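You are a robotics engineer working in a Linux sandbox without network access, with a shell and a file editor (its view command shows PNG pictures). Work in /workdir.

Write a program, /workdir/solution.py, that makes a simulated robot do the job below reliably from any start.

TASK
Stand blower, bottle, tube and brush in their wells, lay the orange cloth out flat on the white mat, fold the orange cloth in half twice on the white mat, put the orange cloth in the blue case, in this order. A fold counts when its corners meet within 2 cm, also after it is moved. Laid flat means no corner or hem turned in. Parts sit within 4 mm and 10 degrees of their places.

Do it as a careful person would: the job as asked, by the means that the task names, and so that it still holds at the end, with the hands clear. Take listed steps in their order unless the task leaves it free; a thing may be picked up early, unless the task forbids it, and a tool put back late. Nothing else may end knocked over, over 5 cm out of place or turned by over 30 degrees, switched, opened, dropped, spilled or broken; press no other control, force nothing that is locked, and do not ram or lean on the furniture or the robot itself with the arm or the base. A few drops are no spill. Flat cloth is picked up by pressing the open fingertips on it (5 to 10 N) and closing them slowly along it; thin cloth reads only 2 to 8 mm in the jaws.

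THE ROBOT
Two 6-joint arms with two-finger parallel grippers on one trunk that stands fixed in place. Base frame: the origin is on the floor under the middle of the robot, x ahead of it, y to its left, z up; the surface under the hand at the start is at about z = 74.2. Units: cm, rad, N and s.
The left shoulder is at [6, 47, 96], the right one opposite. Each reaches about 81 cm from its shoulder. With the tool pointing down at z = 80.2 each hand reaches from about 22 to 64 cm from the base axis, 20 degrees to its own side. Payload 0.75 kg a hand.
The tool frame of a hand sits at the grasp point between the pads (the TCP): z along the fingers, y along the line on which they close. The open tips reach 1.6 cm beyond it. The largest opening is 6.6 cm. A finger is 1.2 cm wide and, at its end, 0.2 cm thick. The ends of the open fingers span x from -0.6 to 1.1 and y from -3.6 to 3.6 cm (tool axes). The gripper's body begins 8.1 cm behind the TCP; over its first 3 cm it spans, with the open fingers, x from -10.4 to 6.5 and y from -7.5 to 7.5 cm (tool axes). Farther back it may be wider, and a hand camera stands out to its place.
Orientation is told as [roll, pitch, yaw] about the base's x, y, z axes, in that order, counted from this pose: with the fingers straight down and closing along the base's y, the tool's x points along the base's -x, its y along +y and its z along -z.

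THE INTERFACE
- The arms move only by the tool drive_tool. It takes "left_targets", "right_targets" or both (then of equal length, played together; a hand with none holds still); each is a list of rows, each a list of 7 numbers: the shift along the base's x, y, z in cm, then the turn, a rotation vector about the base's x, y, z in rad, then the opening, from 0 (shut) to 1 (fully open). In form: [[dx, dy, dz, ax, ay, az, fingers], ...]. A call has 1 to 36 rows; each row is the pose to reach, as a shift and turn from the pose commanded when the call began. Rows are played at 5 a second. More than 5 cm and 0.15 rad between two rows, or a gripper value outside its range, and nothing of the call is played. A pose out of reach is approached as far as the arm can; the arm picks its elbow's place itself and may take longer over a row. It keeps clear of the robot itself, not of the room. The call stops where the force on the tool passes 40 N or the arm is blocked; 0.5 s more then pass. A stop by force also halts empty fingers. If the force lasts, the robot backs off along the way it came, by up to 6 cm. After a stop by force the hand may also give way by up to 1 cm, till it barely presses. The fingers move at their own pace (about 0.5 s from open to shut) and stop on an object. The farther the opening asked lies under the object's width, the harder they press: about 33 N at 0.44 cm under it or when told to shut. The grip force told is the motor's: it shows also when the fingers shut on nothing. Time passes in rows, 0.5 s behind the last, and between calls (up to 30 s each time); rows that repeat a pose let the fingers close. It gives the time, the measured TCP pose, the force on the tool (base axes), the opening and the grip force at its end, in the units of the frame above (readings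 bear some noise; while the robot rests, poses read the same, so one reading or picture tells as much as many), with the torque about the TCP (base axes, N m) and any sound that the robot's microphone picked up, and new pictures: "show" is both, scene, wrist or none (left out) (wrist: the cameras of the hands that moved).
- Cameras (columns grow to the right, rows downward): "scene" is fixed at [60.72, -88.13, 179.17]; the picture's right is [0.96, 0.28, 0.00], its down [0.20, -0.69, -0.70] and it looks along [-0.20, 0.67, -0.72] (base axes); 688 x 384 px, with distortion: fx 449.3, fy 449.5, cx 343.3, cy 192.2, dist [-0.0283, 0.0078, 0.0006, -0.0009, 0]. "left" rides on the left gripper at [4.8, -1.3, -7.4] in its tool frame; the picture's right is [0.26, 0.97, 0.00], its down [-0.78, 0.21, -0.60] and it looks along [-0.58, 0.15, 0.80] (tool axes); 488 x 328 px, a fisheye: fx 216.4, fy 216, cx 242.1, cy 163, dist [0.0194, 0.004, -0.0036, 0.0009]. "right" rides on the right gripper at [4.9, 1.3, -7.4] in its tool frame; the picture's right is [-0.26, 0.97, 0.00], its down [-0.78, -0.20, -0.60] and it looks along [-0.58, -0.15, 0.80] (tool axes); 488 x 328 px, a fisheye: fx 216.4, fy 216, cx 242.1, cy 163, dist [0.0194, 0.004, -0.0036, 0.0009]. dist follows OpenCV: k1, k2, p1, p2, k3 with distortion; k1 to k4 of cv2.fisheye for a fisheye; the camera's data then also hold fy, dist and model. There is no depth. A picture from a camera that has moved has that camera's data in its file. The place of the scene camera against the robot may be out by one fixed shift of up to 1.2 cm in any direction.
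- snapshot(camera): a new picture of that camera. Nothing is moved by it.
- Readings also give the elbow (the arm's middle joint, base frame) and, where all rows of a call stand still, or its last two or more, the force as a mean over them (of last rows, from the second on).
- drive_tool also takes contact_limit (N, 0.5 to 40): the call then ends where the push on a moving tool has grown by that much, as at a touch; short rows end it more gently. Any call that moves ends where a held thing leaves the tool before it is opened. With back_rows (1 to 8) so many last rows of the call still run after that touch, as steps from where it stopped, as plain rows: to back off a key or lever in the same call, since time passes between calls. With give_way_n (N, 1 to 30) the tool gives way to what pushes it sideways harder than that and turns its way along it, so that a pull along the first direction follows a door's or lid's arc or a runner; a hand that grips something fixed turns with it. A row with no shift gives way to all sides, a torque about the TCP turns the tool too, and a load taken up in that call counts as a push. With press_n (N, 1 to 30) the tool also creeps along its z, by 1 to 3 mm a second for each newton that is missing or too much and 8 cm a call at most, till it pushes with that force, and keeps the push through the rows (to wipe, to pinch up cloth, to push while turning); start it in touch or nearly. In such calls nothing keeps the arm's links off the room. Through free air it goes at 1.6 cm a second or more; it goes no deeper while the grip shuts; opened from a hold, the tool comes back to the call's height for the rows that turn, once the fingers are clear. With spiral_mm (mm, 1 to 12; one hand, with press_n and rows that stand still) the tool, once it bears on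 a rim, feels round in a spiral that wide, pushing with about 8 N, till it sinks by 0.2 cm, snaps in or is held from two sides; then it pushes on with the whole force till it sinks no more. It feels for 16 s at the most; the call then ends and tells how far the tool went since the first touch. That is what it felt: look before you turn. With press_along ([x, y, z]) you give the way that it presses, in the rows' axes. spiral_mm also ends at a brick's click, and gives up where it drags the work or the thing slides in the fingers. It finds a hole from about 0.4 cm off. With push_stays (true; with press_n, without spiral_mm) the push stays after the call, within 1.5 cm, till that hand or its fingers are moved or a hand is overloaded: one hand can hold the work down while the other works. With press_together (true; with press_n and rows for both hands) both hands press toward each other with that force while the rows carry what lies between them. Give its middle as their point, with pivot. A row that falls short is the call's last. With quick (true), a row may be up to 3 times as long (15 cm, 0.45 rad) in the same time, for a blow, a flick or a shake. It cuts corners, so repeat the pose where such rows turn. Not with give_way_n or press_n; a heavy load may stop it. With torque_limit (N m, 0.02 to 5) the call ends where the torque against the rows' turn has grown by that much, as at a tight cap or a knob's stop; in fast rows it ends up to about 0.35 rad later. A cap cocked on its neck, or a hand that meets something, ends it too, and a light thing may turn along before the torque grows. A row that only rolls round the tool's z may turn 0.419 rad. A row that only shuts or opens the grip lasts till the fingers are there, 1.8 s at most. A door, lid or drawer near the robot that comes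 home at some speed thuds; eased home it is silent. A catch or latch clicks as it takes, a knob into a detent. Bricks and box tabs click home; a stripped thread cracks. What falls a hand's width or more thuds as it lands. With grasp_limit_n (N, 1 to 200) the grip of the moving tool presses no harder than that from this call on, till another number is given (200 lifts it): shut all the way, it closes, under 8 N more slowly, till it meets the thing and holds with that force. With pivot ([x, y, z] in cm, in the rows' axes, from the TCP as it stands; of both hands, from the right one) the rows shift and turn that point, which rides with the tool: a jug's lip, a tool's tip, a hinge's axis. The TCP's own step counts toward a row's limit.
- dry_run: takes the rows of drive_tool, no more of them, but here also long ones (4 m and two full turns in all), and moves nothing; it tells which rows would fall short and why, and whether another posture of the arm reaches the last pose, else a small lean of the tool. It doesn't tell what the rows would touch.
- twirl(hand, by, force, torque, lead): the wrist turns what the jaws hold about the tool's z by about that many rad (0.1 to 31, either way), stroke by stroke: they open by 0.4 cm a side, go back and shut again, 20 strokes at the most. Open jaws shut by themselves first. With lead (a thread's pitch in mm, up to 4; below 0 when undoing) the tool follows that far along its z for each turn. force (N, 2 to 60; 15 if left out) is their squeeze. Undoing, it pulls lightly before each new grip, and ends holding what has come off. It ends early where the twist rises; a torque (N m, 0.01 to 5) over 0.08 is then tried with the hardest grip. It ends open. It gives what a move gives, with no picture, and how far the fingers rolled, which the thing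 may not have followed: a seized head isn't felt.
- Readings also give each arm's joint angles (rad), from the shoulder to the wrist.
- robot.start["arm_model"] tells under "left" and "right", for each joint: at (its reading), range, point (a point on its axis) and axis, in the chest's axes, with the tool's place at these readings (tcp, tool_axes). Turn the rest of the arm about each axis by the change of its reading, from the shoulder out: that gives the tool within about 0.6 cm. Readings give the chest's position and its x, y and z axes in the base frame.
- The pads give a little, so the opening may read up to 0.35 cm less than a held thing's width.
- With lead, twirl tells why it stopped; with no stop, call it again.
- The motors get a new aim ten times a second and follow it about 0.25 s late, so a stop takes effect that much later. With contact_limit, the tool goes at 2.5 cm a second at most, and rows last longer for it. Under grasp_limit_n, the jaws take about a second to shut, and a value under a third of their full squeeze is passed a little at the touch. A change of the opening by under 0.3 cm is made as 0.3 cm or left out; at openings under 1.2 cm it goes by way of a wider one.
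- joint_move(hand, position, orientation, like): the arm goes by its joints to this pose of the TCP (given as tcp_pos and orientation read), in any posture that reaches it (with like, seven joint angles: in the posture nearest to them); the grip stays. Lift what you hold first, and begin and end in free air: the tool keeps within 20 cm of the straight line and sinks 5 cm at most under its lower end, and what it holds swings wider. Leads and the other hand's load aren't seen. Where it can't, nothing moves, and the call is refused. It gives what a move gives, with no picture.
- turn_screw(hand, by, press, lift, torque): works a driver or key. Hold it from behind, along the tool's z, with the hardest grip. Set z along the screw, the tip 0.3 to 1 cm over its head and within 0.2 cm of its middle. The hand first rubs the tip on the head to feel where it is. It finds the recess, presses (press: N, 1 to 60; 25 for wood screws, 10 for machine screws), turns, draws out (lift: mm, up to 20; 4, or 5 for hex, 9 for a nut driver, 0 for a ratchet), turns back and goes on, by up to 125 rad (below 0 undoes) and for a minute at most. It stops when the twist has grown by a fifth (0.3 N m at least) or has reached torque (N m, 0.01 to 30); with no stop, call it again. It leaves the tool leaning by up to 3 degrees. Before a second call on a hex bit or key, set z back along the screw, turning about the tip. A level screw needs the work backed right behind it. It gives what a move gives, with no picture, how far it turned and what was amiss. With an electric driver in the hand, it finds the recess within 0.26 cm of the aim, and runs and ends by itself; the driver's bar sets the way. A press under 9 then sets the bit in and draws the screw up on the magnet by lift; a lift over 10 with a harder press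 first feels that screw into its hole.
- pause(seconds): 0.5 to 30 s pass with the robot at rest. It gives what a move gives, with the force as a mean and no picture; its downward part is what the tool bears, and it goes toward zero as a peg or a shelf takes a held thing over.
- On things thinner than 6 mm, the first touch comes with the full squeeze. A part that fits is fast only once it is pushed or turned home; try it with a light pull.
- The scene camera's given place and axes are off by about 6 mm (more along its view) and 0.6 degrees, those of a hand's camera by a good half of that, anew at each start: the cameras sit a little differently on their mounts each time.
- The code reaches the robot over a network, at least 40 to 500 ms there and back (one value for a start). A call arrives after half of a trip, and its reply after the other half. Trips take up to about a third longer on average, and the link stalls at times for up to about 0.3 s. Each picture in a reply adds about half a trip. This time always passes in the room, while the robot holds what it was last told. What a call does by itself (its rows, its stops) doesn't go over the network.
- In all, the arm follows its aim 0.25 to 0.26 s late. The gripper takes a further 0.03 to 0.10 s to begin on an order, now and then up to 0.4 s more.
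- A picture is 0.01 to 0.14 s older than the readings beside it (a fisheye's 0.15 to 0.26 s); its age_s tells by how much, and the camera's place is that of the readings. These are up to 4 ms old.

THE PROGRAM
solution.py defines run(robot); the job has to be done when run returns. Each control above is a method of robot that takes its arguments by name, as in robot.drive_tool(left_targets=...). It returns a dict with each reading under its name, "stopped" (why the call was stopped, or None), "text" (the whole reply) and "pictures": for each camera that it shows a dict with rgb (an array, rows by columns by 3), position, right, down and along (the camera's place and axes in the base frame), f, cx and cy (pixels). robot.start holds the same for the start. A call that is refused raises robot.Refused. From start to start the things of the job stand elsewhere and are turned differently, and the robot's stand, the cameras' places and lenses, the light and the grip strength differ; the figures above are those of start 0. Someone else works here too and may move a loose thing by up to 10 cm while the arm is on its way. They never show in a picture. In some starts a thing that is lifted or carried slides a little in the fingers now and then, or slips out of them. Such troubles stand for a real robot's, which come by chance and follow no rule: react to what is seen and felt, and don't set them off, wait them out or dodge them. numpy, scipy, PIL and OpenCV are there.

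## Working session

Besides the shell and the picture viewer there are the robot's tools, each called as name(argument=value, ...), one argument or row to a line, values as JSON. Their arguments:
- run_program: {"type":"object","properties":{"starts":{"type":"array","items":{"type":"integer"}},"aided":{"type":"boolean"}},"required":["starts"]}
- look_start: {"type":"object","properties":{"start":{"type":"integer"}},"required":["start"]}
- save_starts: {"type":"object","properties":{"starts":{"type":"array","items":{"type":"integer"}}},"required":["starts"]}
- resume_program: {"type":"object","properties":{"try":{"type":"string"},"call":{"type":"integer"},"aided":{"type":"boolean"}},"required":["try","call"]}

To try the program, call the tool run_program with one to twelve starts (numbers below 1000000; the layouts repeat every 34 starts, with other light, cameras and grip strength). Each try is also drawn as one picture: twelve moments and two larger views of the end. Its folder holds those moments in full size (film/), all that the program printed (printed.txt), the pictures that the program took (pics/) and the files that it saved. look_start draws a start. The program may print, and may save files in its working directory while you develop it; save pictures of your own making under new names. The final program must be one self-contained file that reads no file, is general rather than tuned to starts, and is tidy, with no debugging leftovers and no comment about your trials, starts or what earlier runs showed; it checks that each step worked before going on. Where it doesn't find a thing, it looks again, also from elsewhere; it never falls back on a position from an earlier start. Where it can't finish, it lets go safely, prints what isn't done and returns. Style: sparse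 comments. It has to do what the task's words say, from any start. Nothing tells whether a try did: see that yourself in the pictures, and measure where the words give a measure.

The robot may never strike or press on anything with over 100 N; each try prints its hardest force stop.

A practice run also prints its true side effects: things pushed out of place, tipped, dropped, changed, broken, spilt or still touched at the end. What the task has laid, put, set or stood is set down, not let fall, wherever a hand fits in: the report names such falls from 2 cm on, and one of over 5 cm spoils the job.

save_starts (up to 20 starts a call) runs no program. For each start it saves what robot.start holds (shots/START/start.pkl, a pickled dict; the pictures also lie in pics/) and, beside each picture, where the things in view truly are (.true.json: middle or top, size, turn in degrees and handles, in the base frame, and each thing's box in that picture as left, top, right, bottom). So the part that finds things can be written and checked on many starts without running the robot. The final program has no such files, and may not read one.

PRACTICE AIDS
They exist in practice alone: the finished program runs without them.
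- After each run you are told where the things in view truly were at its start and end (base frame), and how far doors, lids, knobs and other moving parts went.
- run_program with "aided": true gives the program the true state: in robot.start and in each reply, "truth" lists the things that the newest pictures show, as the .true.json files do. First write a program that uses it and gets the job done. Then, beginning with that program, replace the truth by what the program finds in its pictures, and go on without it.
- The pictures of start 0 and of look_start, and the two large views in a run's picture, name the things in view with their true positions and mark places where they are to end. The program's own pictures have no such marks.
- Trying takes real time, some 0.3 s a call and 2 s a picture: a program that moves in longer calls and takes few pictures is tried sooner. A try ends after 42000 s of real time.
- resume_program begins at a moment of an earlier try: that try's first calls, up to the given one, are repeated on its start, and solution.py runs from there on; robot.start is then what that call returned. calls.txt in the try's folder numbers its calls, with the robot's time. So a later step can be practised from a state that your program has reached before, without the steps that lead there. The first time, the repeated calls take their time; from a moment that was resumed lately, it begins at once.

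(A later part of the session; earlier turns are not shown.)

View /workdir/v/a.png

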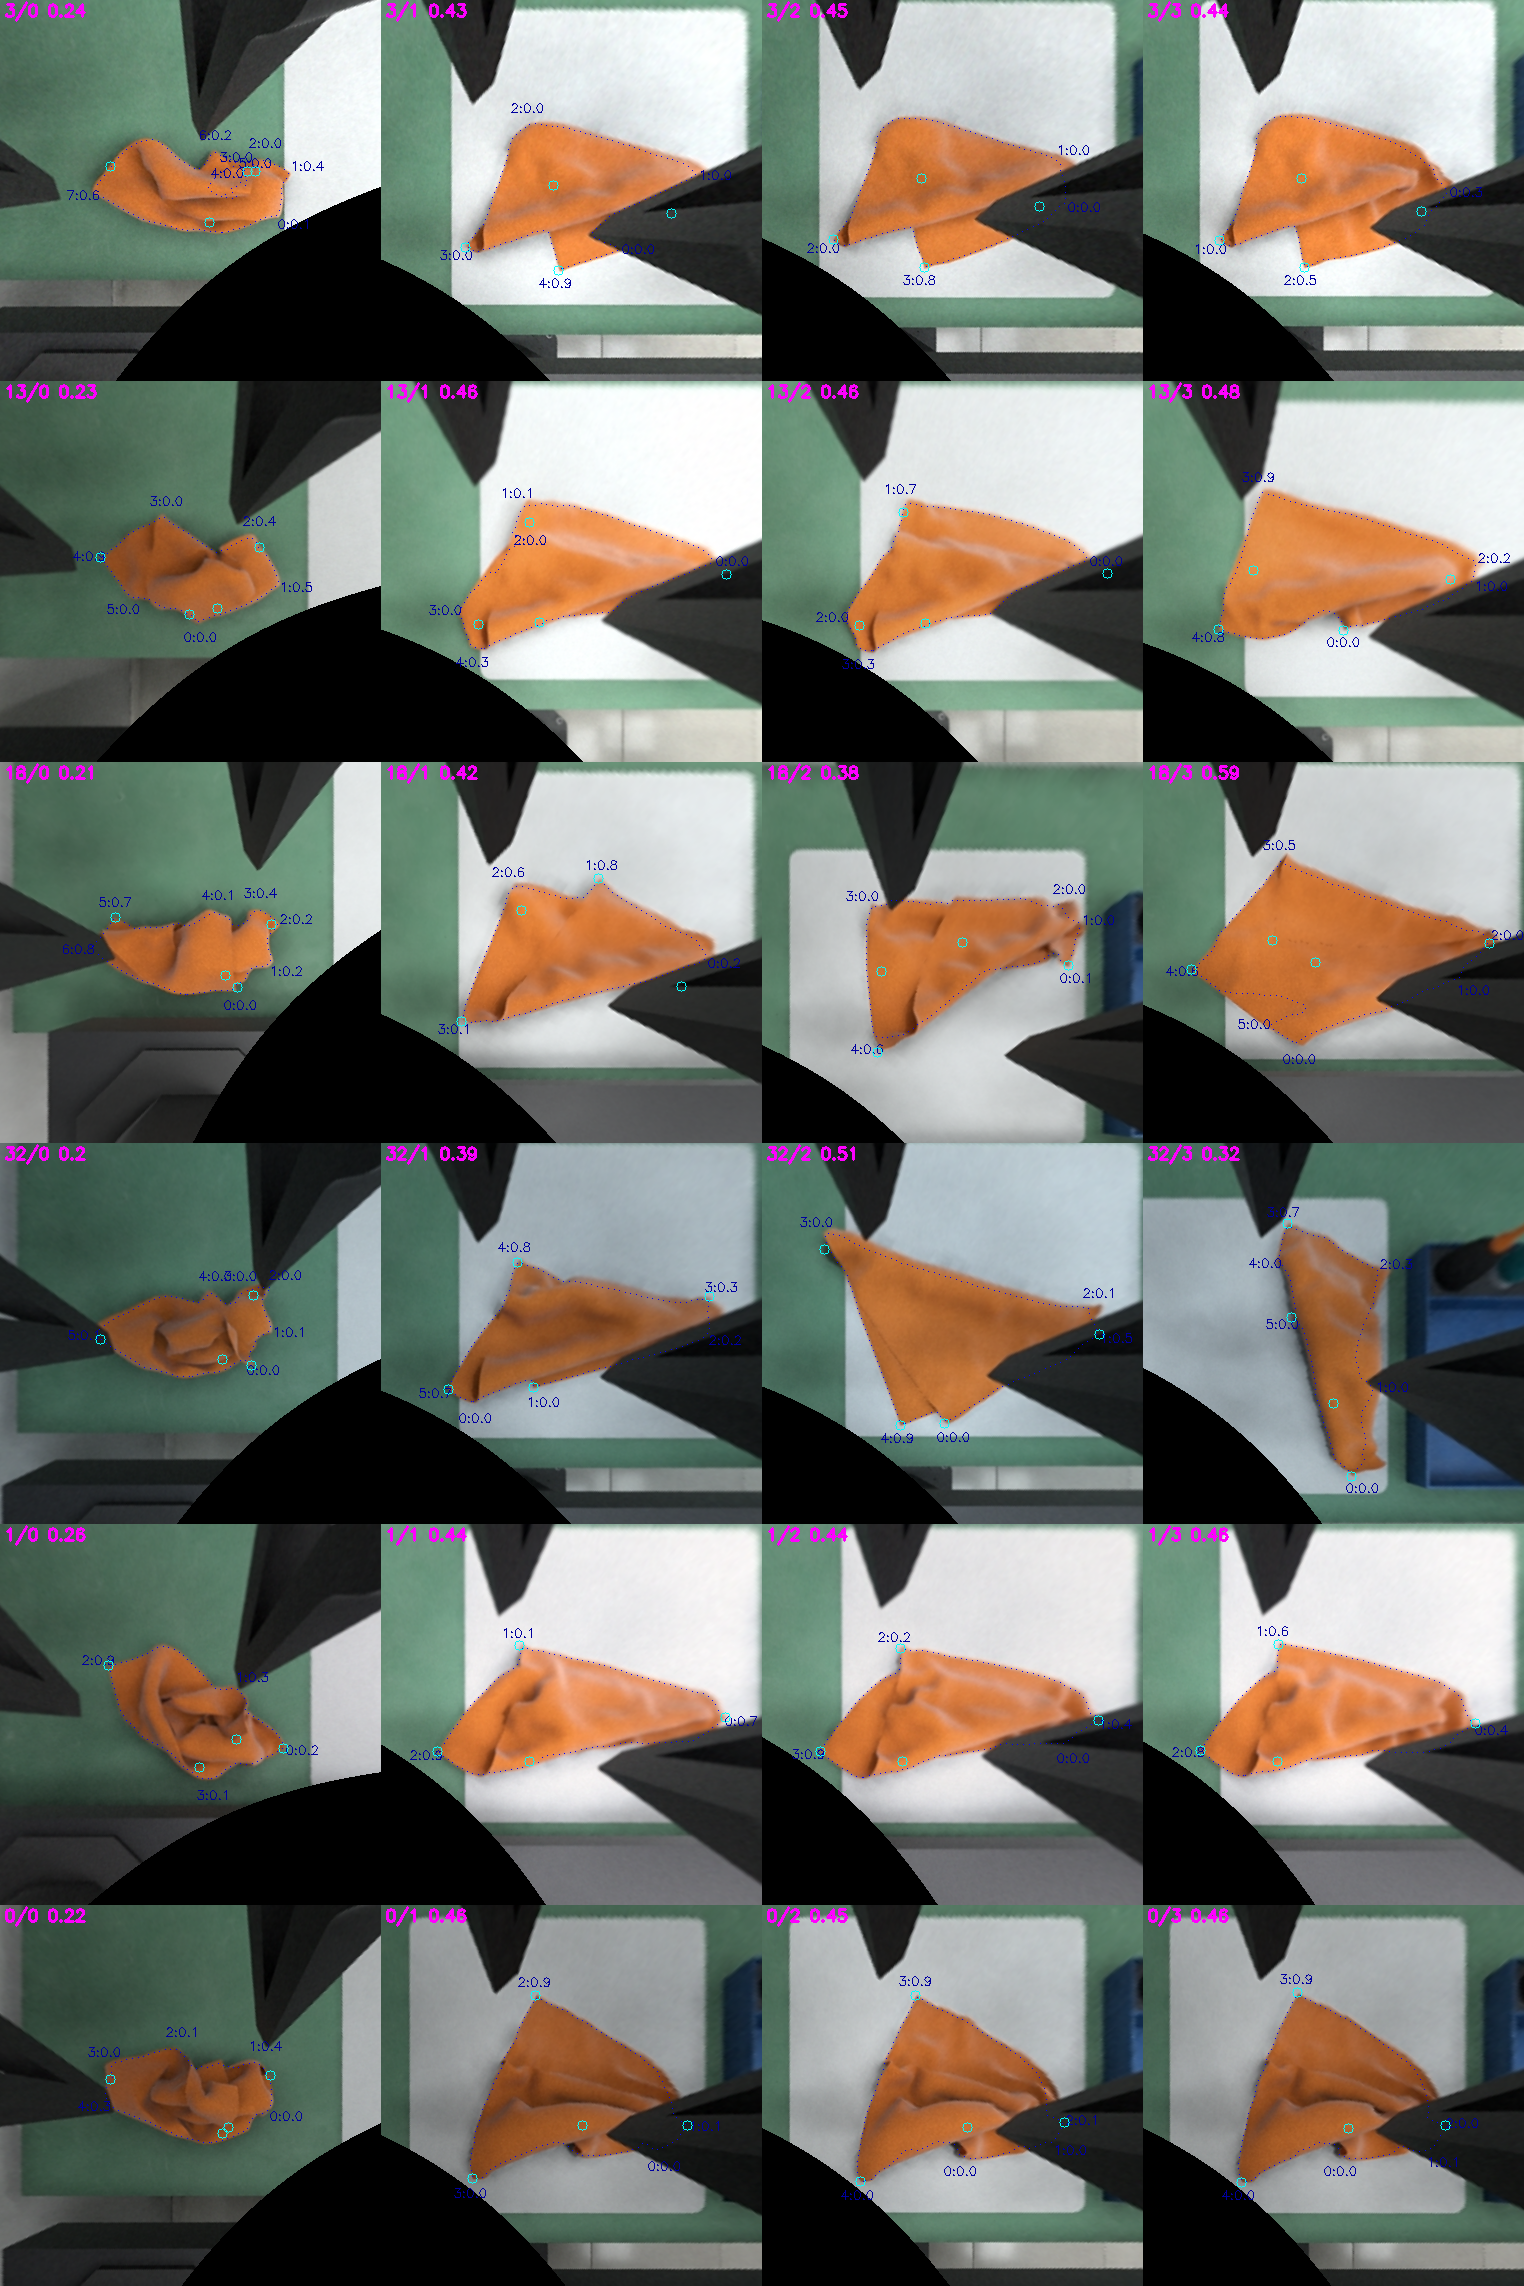

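```bash
cd /workdir && for s in 3 13 18 32 1 0; do echo == $s; sed -n '/^calls/,$p' runs/029_start$s/log.txt | grep -B1 "pinched" | grep -v "^--\|STOP" | cut -c1-85 | sed 's/own .*//' | paste - - | tr -s ' '; done; echo; for s in 3 13 18 32 1 0 9 31; do echo == $s; grep "  over\|  in \|spiral\|  home\|LOST the [bt]" runs/029_start$s/log.txt | grep -v "in well" | head -24 | cut -c1-60 | tr -s ' ' | tr '\n' '|' | cut -c1-900; echo; done
```

```text
== 3
 d	 pinched [(0.25, 13.5)] 430.3 
 d	 pinched [(0.0, 8.1)] 474.5 
 d	 pinched [(0.0, 2.4), (0.23, 14.2)] 511.2 
== 13
 d	 pinched [(0.22, 13.7)] 415.6 
 d	 pinched [(0.0, 3.3), (0.24, 16.7)] 472.0 
 d	 pinched [(0.17, 12.5)] 498.6 
== 18
 d	 pinched [(0.34, 12.9)] 967.0 
 pinched [(0.66, 0.1), (0.36, 10.9)] 1011.7 	 d
 pinched [(0.24, 11.4)] 1063.3 	
== 32
 d	 pinched [(0.23, 17.4)] 433.6 
 d	 pinched [(0.31, 14.0)] 480.8 
 pinched [(0.6, 0.0), (0.65, 16.9)] 520.7 	
== 1
 d	 pinched [(0.22, 13.1)] 488.2 
 d	 pinched [(0.0, 7.0), (0.26, 13.3)] 539.0 
 d	 pinched [(0.0, 16.3), (0.31, 13.6)] 564.0 
== 0
 pinched [(0.6, 0.0)] 470.2 	 d
 pinched [(0.0, 5.1), (0.42, 13.2)] 522.4 	 d
 pinched [(0.0, 13.1), (0.9, 11.9)] 543.0 	

== 3
 over [0.18 0.04 0.39] T[-0.18 -0.07 0.08] 1 [-5.2 -3.2 0| in False [-0.18 0.14 -1.04] [0.1 0.1 0.2]| home [-0.16 -0.09 -0.08] [-4.5 -2.9 2.4] T[-0.3 -0.13 -0| over [0.06 0.13 0.5 ] T[ 0.01 -0.07 -0.03] 0 [0.3 0.5 0.5]| in False [-0. 0.08 -1.15] [1.1 0.5 0.7]| home [ 0.02 -0.08 0.02] [0.6 0.2 1. ] T[-0.03 -0.13 0.1 | over [ 0. -0.08 0.34] T[-0.02 -0.06 0.06] 1 [-1.5 -1.3| in False [-0.1 0.05 -1.04] [ 0.7 -0.5 1. ]| home [-0.07 0.06 -0.07] [0.4 0.1 1.3] T[-0.12 -0.04 0.02| over [ 0.06 -0.04 0.38] T[-0.04 0.03 -0.01] 2 [-3.3 0.2| in False [-0.07 -0.13 -1.26] [-3.9 -0.6 1.5]| home [ 0.1 -0.04 0.03] [-0.4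 -0.6 0.7] T[ 0.13 -0.01 -0|

== 13
 over [0.02 0.2 0.4 ] T[ 0.08 -0. -0.03] 1 [2.1 0.3 0.2]| in False [-0.01 -0.05 -1.22] [0.3 0.1 1.1]| home [-0. -0.05 0.06] [0.9 0.3 1.9] T[0.01 0.1 0.1 ] 1| over [0.07 0. 0.3 ] T[ 0.12 0.08 -0.03] 0 [ 1.8 -0.6 0| in False [ 0.09 0.18 -0.93] [ 0.7 -0.2 1. ]| home [-0.13 -0.08 0.02] [-2.6 -0.5 2.2] T[-0.01 -0.02 -0| over [0. 0.02 0.3 ] T[ 0.17 0.05 -0. ] 0 [1.5 0.8 1.3]| in False [ 0.03 -0.09 -1.07] [0.8 0.9 1.1]| home [ 0.13 -0.07 0.19] [-1.4 0. 5.8] T[ 0.18 -0.03 0| over [-0.07 0.01 0.36] T[ 0.08 0.1 -0.19] 1 [-0.4 -0.3| in False [-0.02 0.01 -1.09] [0.4 0.5 1.6]| home [ 0.12 -0.26 0.37] [-3.4 -0.9 7.1] T[ 0.21 0. -0|

== 18
LOST the blower is not in the hand 108.0| over [ 0.03 -0.02 0.29] T[ 0.02 -0.02 -0.12] 0 [-1.1 -0.7| in False [ 0.19 0.14 -0.92] [1.1 0.5 1.2]| home [-0.07 -0.07 0.07] [-1.1 -2.5 3.4] T[-0.16 -0.04 -0| over [-0.02 0.01 0.36] T[-0.13 -0.02 0.01] 1 [-0.1 0.5| in True [ 0.22 0.17 -0.27] [2.6 2.3 5.9]| spiral stopped in row 3 (right hand): it sank and bears a| home [0.53 0.35 0.02] [-1.6 -1. 7.9] T[0.25 0.19 0.1 ] 4| over [-0.04 0.08 0.31] T[-0.11 -0.01 0.08] 1 [0.5 0.9 1| in False [-0.03 -0.01 -1.12] [1.8 0.4 1.3]| home [-0.1 -0.09 -0.02] [0.3 0.1 1.5] T[-0.26 -0.13 0.02| over [-0.03 0.05 0.37] T[-0.01 0.22 0.1 ] 2 [ 1.2 -0.3| in True [ 0.16 0.14 -0.19] [-0.6 -0.5 1.5]| spiral stopped in row 3 (right hand): it sank and bears a| home [0.32 0.11 1.54] [-1.7 0.2 -0.6] T[0.25 0.27 2.2 ] 2|LOST the brush is not where it was 682.1|LOST the brush is not where it was 704.9|LOST the brush is not whe

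== 32
 over [ 0.07 -0.07 0.36] T[ 0.16 -0.09 0.01] 1 [1. 0.8 1| in False [-0.1 -0.04 -1.08] [1.8 0.6 1.4]| home [-0.09 -0.03 -0.01] [-1.8 -1.1 4.4] T[ 0.13 -0.06 -0| over [ 0.15 -0.02 0.41] T[-0.01 -0.03 0.06] 1 [-0.2 0.1| in False [-0.1 -0.01 -1.19] [1.1 0.7 1.1]| home [-0.03 0.03 -0.06] [0.6 0.8 0.7] T[ 0.04 0.06 -0. | over [-0.05 0.04 0.22] T[ 0.01 -0.16 0.08] 1 [1.5 0.7 0| in False [-0.08 0.11 -1. ] [1.6 0.7 1.6]| home [-0. 0.04 -0.02] [-3.5 -1.5 3.5] T[-0.04 -0.12 0| over [ 0.01 -0.05 0.42] T[0.25 0.02 0.15] 0 [-1. -0.1 0| in False [-0.03 -0.09 -1.06] [ 0.4 -0.6 1.2]| home [-0.03 0.07 -0.12] [1.4 1.3 4.7] T[ 0.16 0.07 -0. |

== 1
 over [ 0.02 -0.12 0.44] T[-0.19 0.01 -0.27] 1 [ 1. -0.3| in False [-0.07 0.2 -1.12] [1.9 0.6 2.2]| home [-0.12 0.13 -0.01] [0.6 0.8 3.5] T[-0.17 -0.01 -0. | over [-0.03 0.01 0.41] T[-0.02 -0.02 -0.04] 0 [1.3 0.7 0| in False [-0.04 0.01 -1.2 ] [1. 1. 1.2]| home [-0.12 -0.02 0. ] [-4.5 -1.9 3.1] T[-0.15 -0.11 -0| over [ 0.11 -0.04 0.54] T[ 0.04 0.02 -0.25] 0 [0.1 0.9 1| in False [-0.07 -0.07 -1.13] [1.1 1.9 2.1]| home [ 0.05 -0.07 0.25] [-0.2 -1.2 6.9] T[ 0.05 -0.01 0| over [ 0.15 -0.1 0.5 ] T[-0.02 0.06 -0.03] 2 [ 0.9 -0.3| in False [-0.17 -0.1 -1.12] [ 1.5 -0.1 1.7]| home [-0.16 -0.02 -0.01] [-0.5 -0.2 3.3] T[-0.17 0.06 -0|

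== 0
 over [ 0. -0.09 0.31] T[-0.02 0.01 -0.04] 0 [-0.7 -0.5| in False [-0.04 0.08 -1.16] [-4.2 -3.4 0.7]| home [0.03 0.14 0.04] [1.2 0.9 1.6] T[0.08 0.02 0.1 ] 1| over [ 0.24 -0.03 0.44] T[-0.03 0.02 0.03] 1 [0.8 0.3 0| in False [-0.13 0.03 -1.04] [0.9 1.1 0.4]| home [ 0.02 -0.21 -0.12] [ 0.1 -0.2 1.9] T[ 0.11 -0.21 -0| over [-0.02 0.05 0.3 ] T[ 0.03 -0.04 0.3 ] 1 [0.3 0. 0| in False [ 0.01 0.03 -1.02] [ 1.3 -0.1 1.3]| home [ 0.01 -0.06 -0.18] [ 0.3 -0.6 1.2] T[ 0.01 -0.09 0| over [0.05 0.1 0.4 ] T[0.07 0.1 0.17] 0 [0.8 0. 0.3]| in False [ 0.03 0.04 -1.12] [1. 0.2 1.2]| home [ 0. 0.05 -0.04] [0.1 0. 1.8] T[0.02 0.1 0.1 ] 1|

== 9
 over [0.14 0.16 0.88] T[-0.04 -0.14 -0.11] 1 [-7.3 -2.2 -0| in False [ 0.02 0.07 -1.16] [0.5 0.4 0.9]| home [0.19 0.18 0.12] [1.9 1.2 0. ] T[ 0.1 0.02 -0. ] 1|

== 31
LOST the blower is not in the hand 140.3|
```

```bash
cd /workdir && grep -v "  case" runs/029_start31/log.txt | cut -c1-140 | tr -s ' ' | head -40; echo ==18; grep -v "  case" runs/029_start18/log.txt | cut -c1-140 | tr -s ' ' | sed -n '8,32p'; grep -v "  case" runs/029_start18/log.txt | grep -A14 "^brush way ((" | cut -c1-200 | tr -s ' ' | head -18; for s in 3 1 0; do grep "  down" runs/029_start$s/log.txt | tr -s ' '; done
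```

```text
locate blower [('blower', ([50.44, 31.97, 74. ]), (1.0), (0.96)), ('bottle', ([54.38, 54.04, 74. ]), (1.0), (0.79))]
locate blower [('blower', ([50.41, 31.98, 74. ]), (1.0), (1.92)), ('bottle', ([54.38, 54.04, 74. ]), (1.0), (0.79)), ('tube', ([59.51, 26.
blower left ((-0.3264051650304919), (0.0)) [31.76 -1.81 74.2 ] -1.09
 before [0.02 0. 0. ] 0.97 T[0.04 0.01 0. ] 0
 around [-0.07 0.02 0. ] [0.63] T[ 0.11 -0.01 0. ] 0 [ 0.11 -0.06 1.44]
 closed 3.89 2.9 [0.27 0.01 3.92] [-0. 0. -1.]
 carry at 76.2 [31.76 -1.81 74.2 ]
 held 3.89 [0.47 0.45 0.55] 0 [-0.07 -0.01 -0.13] [0.02 0. 0. ] T[-0.04 -0.1 -0.02] 2
 held 3.83 [0.13 0.46 0.56] 1 [0.41 0.03 0.75] [-0.03 0. 0. ] T[-0.06 0.07 -1.02] 2
 set [ 0.01 -0.14 -0.12] [ 0.2 -1.5 3.5] T[-0.2 -0.1 -0. ] 2
blower way ((1.0510639334041376), (0.0)) 111.7
 before [-0.41 0.21 0. ] 0.94 T[ 0. -0.07 -0. ] 0
 around [-0.08 -0.06 0. ] [0.66] T[ 0.08 -0.01 -0. ] 0 [0.17 0.13 1.27]
 closed 3.89 4.0 [ 0.34 -0.01 3.96] [-0. 0.01 -1. ]
 carry at 80.0 [ 57.29 -23.96 74.4 ]
STOP 70 stopped in row 5 (right hand): the held thing left the tool; the commanded pose is now the measured one
LOST the blower is not in the hand 140.3
locate blower []
locate blower [('tube', ([59.65, 26.49, 74. ]), (1.0), (1.0)), ('brush', ([70.85, 20.5 , 74. ]), (1.0), (0.94))]
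locate blower [('blower', ([33.54, -3.67, 76.67]), (-0.2), (0.96)), ('bottle', ([54.4 , 54.03, 74. ]), (1.0), (0.79)), ('tube', ([59.65, 26
 before [-0.03 0.02 -0.08] 0.92 T[-2.65 -4.75 -6.09] 98
 around [-0.03 0.04 0. ] [0.61] T[-2.61 -4.79 -6.09] 98 [0.01 0.04 1.23]
 closed 3.73 2.8 [-3.11 0.04 0.04] [0.99 0. 0.13]
 carry at 78.43 [38.88 -9.49 76.99]
 held 3.73 [0.44 0.47 0.51] 0 [ 0.08 0.07 -0.38] [-0.01 0. 0.07] T[-2.61 -4.77 -6.15] 98
locate blower [('blower', ([38.94, -9.47, 76.23]), (-0.0), (0.88)), ('tube', ([59.65, 26.52, 74. ]), (1.0), (1.0)), ('brush', ([70.83, 20.5
locate blower [('blower', ([38.9 , -9.45, 76.58]), (-0.1), (1.72)), ('tube', ([59.65, 26.52, 74. ]), (1.0), (1.0)), ('brush', ([70.84, 20.5
 before [-0.14 0.1 0.21] 0.94 T[-1.6 4.95 -6.29] 98
 around [-0.02 0.02 0. ] [0.82] T[-1.58 4.93 -6.29] 98 [-0.11 -0.09 0.94]
 closed 3.8 4.0 [3.24 0.26 2.14] [-0.94 -0. -0.35]
FAILED ~~~~^^^^^^
 File "solution.py", line 1344, in stand_up
 return self.put_back(arm, item)
 ~~~~~~~~~~~~~^^^^^^^^^^^
 File "solution.py", line 1264, in put_back
 self.set_down(arm, item, *self.free_place(arm, item, tilt, arm.pose))
 ~~~~~~~~~~~~~~~^^^^^^^^^^^^^^^^^^^^^^^^^^^
 File "solution.py", line 1148, in free_place
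 raise Trouble(f"there is no room on the mat for the {item.name}")
<run_path>.Trouble: there is no room on the mat for the blower
==18
STOP 48 stopped in row 3 (left hand): the held thing left the tool; the commanded pose is now the measured one
 held 2.24 [0.04 0.02 0.04] 0 [-0.08 0. 0.03] [-0.03 -0. 0. ] T[-5.5 2.64 -5.82] 91
LOST the blower is not in the hand 108.0
locate blower [('bottle', ([55.29, 36.91, 74. ]), (1.0), (0.84)), ('tube', ([45.5, 46.8, 74. ]), (1.0), (0.81)), ('brush', ([37.7 , 35.61, 
locate blower [('bottle', ([55.3 , 36.92, 74. ]), (1.0), (1.7)), ('tube', ([45.5, 46.8, 74. ]), (1.0), (0.81)), ('brush', ([37.7 , 35.61, 7
locate blower [('blower', ([42.62, 38.28, 76.29]), (-0.1), (0.88)), ('bottle', ([55.31, 36.91, 74. ]), (1.0), (1.24)), ('tube', ([45.52, 46
 before [-0.03 -0.16 -0.24] 0.8 T[-4.75 2.47 -5.45] 91
 around [ 0.03 -0.01 0. ] [0.66] T[-4.78 2.48 -5.45] 91 [-0.1 -0.06 1.29]
 closed 3.84 2.9 [-2.56 1.65 0.94] [ 0.84 -0.54 -0.1 ]
 carry at 85.93 [25.54 19.53 76.37]
 held 3.84 [0.06 0.12 0.14] 0 [ 0.44 0.12 -0.91] [0. 0. 0.02] T[-2.59 3.77 -5.45] 91
locate blower [('blower', ([24.59, 19.31, 76.54]), (-0.1), (0.99)), ('tube', ([45.65, 46.71, 74. ]), (1.0), (0.49))]
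locate blower [('blower', ([24.54, 19.32, 76.57]), (-0.0), (1.98)), ('bottle', ([55.38, 36.72, 74. ]), (1.0), (0.83)), ('tube', ([45.64, 46
 before [ 0.1 -0.01 -0.16] 0.97 T[ 5.2 -1.22 -5.61] 91
 around [ 0.03 -0.02 0. ] [0.8] T[ 5.17 -1.2 -5.61] 91 [-0.07 0.03 1.19]
 closed 3.72 2.5 [3.02 0.07 2.78] [-0.79 0.01 -0.62]
 carry at 77.7 [29.64 0.39 74.2 ]
 held 3.72 [0.64 0.64 0.67] 0 [-0.07 0.05 0.09] [ 0.01 0. -0.01] T[ 5.12 -1.19 -5.6 ] 92
 held 3.72 [0.23 0.52 0.74] 2 [0.32 0.04 0.17] [-0.05 0. 0.07] T[ 0.12 -0.07 -0.5 ] 2
 set [ 0.07 -0.05 -0.01] [-1.5 2.2 3.8] T[ 0. 0.1 -0. ] 0
locate blower [('blower', ([29.63, 0.53, 74.2 ]), (1.0), (0.99)), ('bottle', ([55.31, 36.91, 74. ]), (1.0), (0.84)), ('tube', ([45.52, 46.
locate blower [('blower', ([29.65, 0.51, 74.2 ]), (1.0), (1.93)), ('bottle', ([55.31, 36.93, 74. ]), (1.0), (1.68)), ('tube', ([45.52, 46.
blower way ((1.1089376717542732), (0.0)) 260.1
 before [0.02 0.03 0. ] 0.93 T[-0.02 -0.06 -0. ] 0
 around [-0.07 -0.04 0. ] [0.65] T[ 0.05 -0.02 -0. ] 0 [0.06 0.01 1.52]
brush way ((1.1071075349506172), (0.0)) 590.3
 before [-0.07 0.11 0. ] 0.82 T[ 0.05 -0.05 -0. ] 0
 around [-0.04 -0.03 0. ] [0.72] T[ 0.08 -0.02 -0. ] 0 [ 0.11 -0.05 1.39]
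 closed 1.53 13.0 [0.36 0.16 5.45] [ 0. -0. -1.]
 carry at 87.5 [ 46.96 -30.28 74.4 ]
 held 1.55 [0.41 0.43 0.52] 0 [-0.4 -0.02 0.01] [ 0.03 -0. 0. ] T[0.13 0.19 0.01] 2
 held 1.55 [0.46 0.32 0.57] 0 [-0.37 -0.04 0.03] [ 0.03 -0. 0. ] T[0.05 0.18 0.07] 2
 over [-0.03 0.05 0.37] T[-0.01 0.22 0.1 ] 2 [ 1.2 -0.3 1.5]
 in True [ 0.16 0.14 -0.19] [-0.6 -0.5 1.5]
STOP 293 stopped in row 3 (right hand): it sank and bears again, or is held from two sides; the commanded pose is now the measured one
 spiral stopped in row 3 (right hand): it sank and bears again, or is held from two sides; the commanded pose is now the measured one [ 0.19 -0.22 -0.67] [-1.7 -0.8 -0.1] 644.0
 held 1.53 [0.21 0.18 0.32] 0 [-0.68 -0.09 -0.61] [0.1 0. 0.01] T[0.08 0.11 0.58] 6
 home [0.32 0.11 1.54] [-1.7 0.2 -0.6] T[0.25 0.27 2.2 ] 2
 in well [0.03] [ 0.08 -0.13 0. ] T[ 0.05 -7.03 -2.8 ] 111
locate brush []
 down [ 0.04 -0.09 0.14 74.18 10.4 ]
 down [ 0.1 -0.04 -0.52 74.33 9.1 ]
 down [ 0.06 -0.02 -0.43 74.33 9.8 ] [ 0.32 0.39 0.3 74.49 5.7 ]
 down [ 0.12 -0.17 0.07 74.38 6.9 ] [ 0.06 -0.28 -0.36 74.47 5.9 ]
 down [-0.1 0.03 -0.22 74.07 7.6 ]
 down [ 0.06 -0.18 -0.03 74.36 8.4 ] [ 0.1 0.17 -0.77 74.38 10.8 ]
 down [ 0.1 0.23 0.33 74.39 8.4 ] [ 0.1 -0.06 0.22 74.33 6.8 ]
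 down [ 0.21 -0.26 0.07 74.43 8.9 ] [ 0.01 0.18 -0.52 74.34 11.9 ]
 down [ 0.02 -0.05 0.26 74.82 6.3 ]
 down [ 0.19 -0.24 0.19 74.33 5.8 ] [ 0.18 0.04 0.36 74.64 6.3 ]
 down [ 0.07 -0.31 0.34 74.39 7.8 ] [ 0.1 0.26 0.4 74.67 6.9 ]
```

```bash
cd /workdir && for s in 3 13 18 32 1 0 9 31; do echo == $s; grep -E "  held.*\] [12] \[" runs/029_start$s/log.txt | cut -c1-120 | tr -s ' '| head -8; done;  grep -v "  case" runs/029_start18/log.txt | cut -c1-140 | tr -s ' ' | sed -n '3,8p'; grep -v "  case" runs/029_start18/log.txt | grep -A22 "^brush way ((" | cut -c1-200 | tr -s ' ' | tail -8; grep -h "  closed" runs/029_start*/log.txt | awk '{print $2,$3}' | sort -n | tr '\n' ';'; cat > t.py <<'E'
from lib import *
S=load('runs/029_start18/shots')
V=[v for v in S if 625<v.t<705]; print([v.t for v in V])
sheet([v.rgb for v in V[:8]],'v/a.png',4,.8)
E
python3 t.py
```

```text
== 3
 held 3.55 [0.41 0.51 0.77] 2 [-0.14 0.03 -0.05] [-0.05 -0. 0.04] T[0.14 0.04 0.06] 1
 held 3.6 [0.27 0.34 0.71] 2 [-0.17 -0.07 0.1 ] [-0.01 0. 0. ] T[ 0.1 -0.01 -0.04] 0
 held 3.33 [0.18 0.3 0.58] 2 [-0.14 0.05 0.3 ] [-0.04 -0. 0. ] T[ 0.24 -0.09 0.17] 2
== 13
 held 3.28 [0.38 0.35 0.64] 2 [-0.16 0.02 -0.04] [ 0.01 -0. -0. ] T[ 0.04 -0.05 0.04] 1
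 held 2.39 [0.47 0.49 0.68] 2 [-0.15 0.02 -0.08] [ 0.02 0. -0. ] T[ 0.04 -0.02 -0.04] 1
 held 1.53 [0.38 0.44 0.62] 2 [ 0.24 0.07 -0.16] [-0. -0. -0.] T[ 0. -0. -0.24] 1
== 18
 held 3.72 [0.23 0.52 0.74] 2 [0.32 0.04 0.17] [-0.05 0. 0.07] T[ 0.12 -0.07 -0.5 ] 2
 held 3.83 [0.39 0.54 0.54] 1 [ 0.02 0. -0.18] [-0.01 0. 0. ] T[0.07 0.09 0.07] 1
== 32
 held 1.48 [0.29 0.42 0.42] 1 [-0.38 -0.02 0.02] [ 0.05 -0. 0. ] T[ 0.01 -0.12 -0.05] 1
== 1
 held 3.63 [0.43 0.42 0.69] 2 [0.13 0.02 0.29] [-0.05 0. 0. ] T[ 0.06 0.12 -0.36] 2
 held 3.61 [0.33 0.47 0.47] 1 [0.23 0.1 0.04] [-0.01 0. 0. ] T[-0.05 -0.03 -0.3 ] 1
 held 2.38 [0.44 0.52 0.75] 2 [-0.18 0.03 0.18] [ 0.03 0. -0.01] T[ 0.07 -0.02 -0.13] 1
== 0
 held 2.4 [0.61 0.72 0.69] 1 [ 0.01 -0.04 0.29] [-0.01 -0. 0. ] T[ 0.01 -0.14 -0.03] 1
== 9
 held 3.28 [0.38 0.39 0.59] 2 [-0.1 0.07 0.05] [ 0. 0. -0.] T[ 0.06 -0.07 0.06] 1
 held 3.58 [0.19 0.29 0.68] 2 [-0.25 0.09 0.13] [-0.01 -0. 0.01] T[0.27 0.09 0.03] 0
 held 3.28 [0.18 0.32 0.66] 2 [-0.18 0.04 0.07] [-0. 0. 0.] T[ 0.16 -0.09 0.07] 1
 held 3.3 [0.41 0.42 0.63] 2 [-0.09 -0.06 0.15] [-0.01 -0. 0. ] T[-0.04 0.03 0.12] 1
== 31
 held 3.83 [0.13 0.46 0.56] 1 [0.41 0.03 0.75] [-0.03 0. 0. ] T[-0.06 0.07 -1.02] 2
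blower left ((-0.3863424615818388), (0.0)) [29.64 0.39 74.2 ] -1.1
 before [ 0.04 -0.07 0. ] 0.95 T[-0.08 -0.1 0. ] 0
 around [-0.04 0. 0. ] [0.64] T[-0.04 -0.1 0. ] 0 [0.01 0.13 1.32]
 closed 3.79 3.0 [0.04 0.03 3.79] [ 0. 0. -1.]
 carry at 76.2 [29.64 0.39 74.2 ]
STOP 48 stopped in row 3 (left hand): the held thing left the tool; the commanded pose is now the measured one
locate brush []
locate brush [('brush', ([ 45.92, -34. , 79.21]), (-0.4), (0.85))]
LOST the brush is not where it was 682.1
locate brush [('brush', ([ 46.6 , -33.85, 76.64]), (-0.3), (0.78))]
locate brush [('brush', ([ 46.02, -34.18, 78.76]), (-0.4), (1.64))]
LOST the brush is not where it was 704.9
locate brush [('brush', ([ 46.45, -33.78, 76.19]), (-0.2), (0.79))]
locate brush [('brush', ([ 45.98, -34.17, 78.92]), (-0.4), (1.6))]
1.43 13.1;1.45 9.7;1.48 10.2;1.48 9.5;1.48 9.6;1.5 9.3;1.5 9.6;1.5 9.7;1.51 9.2;1.53 13.0;1.53 9.8;1.54 10.4;2.39 9.8;2.39 9.9;2.39 9.9;2.4 10.0;2.4 10.1;2.4 10.3;2.4 9.1;2.4 9.6;2.4 9.7;2.41 9.8;2.42 8.9;2.43 9.6;3.27 14.5;3.28 15.1;3.28 16.1;3.29 15.4;3.3 14.3;3.3 14.3;3.3 14.8;3.3 15.0;3.3 15.1;3.3 16.1;3.33 15.3;3.33 15.6;3.33 15.8;3.33 16.0;3.35 14.4;3.49 5.5;3.55 4.5;3.58 4.0;3.58 4.3;3.6 4.8;3.63 3.2;3.63 4.1;3.63 4.2;3.69 4.2;3.72 2.5;3.72 3.7;3.73 2.8;3.77 2.8;3.78 3.5;3.79 3.0;3.8 4.0;3.83 2.6;3.84 2.9;3.89 2.9;3.89 4.0;[626.0, 644.0, 654.0, 658.1, 661.2, 665.9, 672.0, 682.1, 692.9, 697.8, 704.9]
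```

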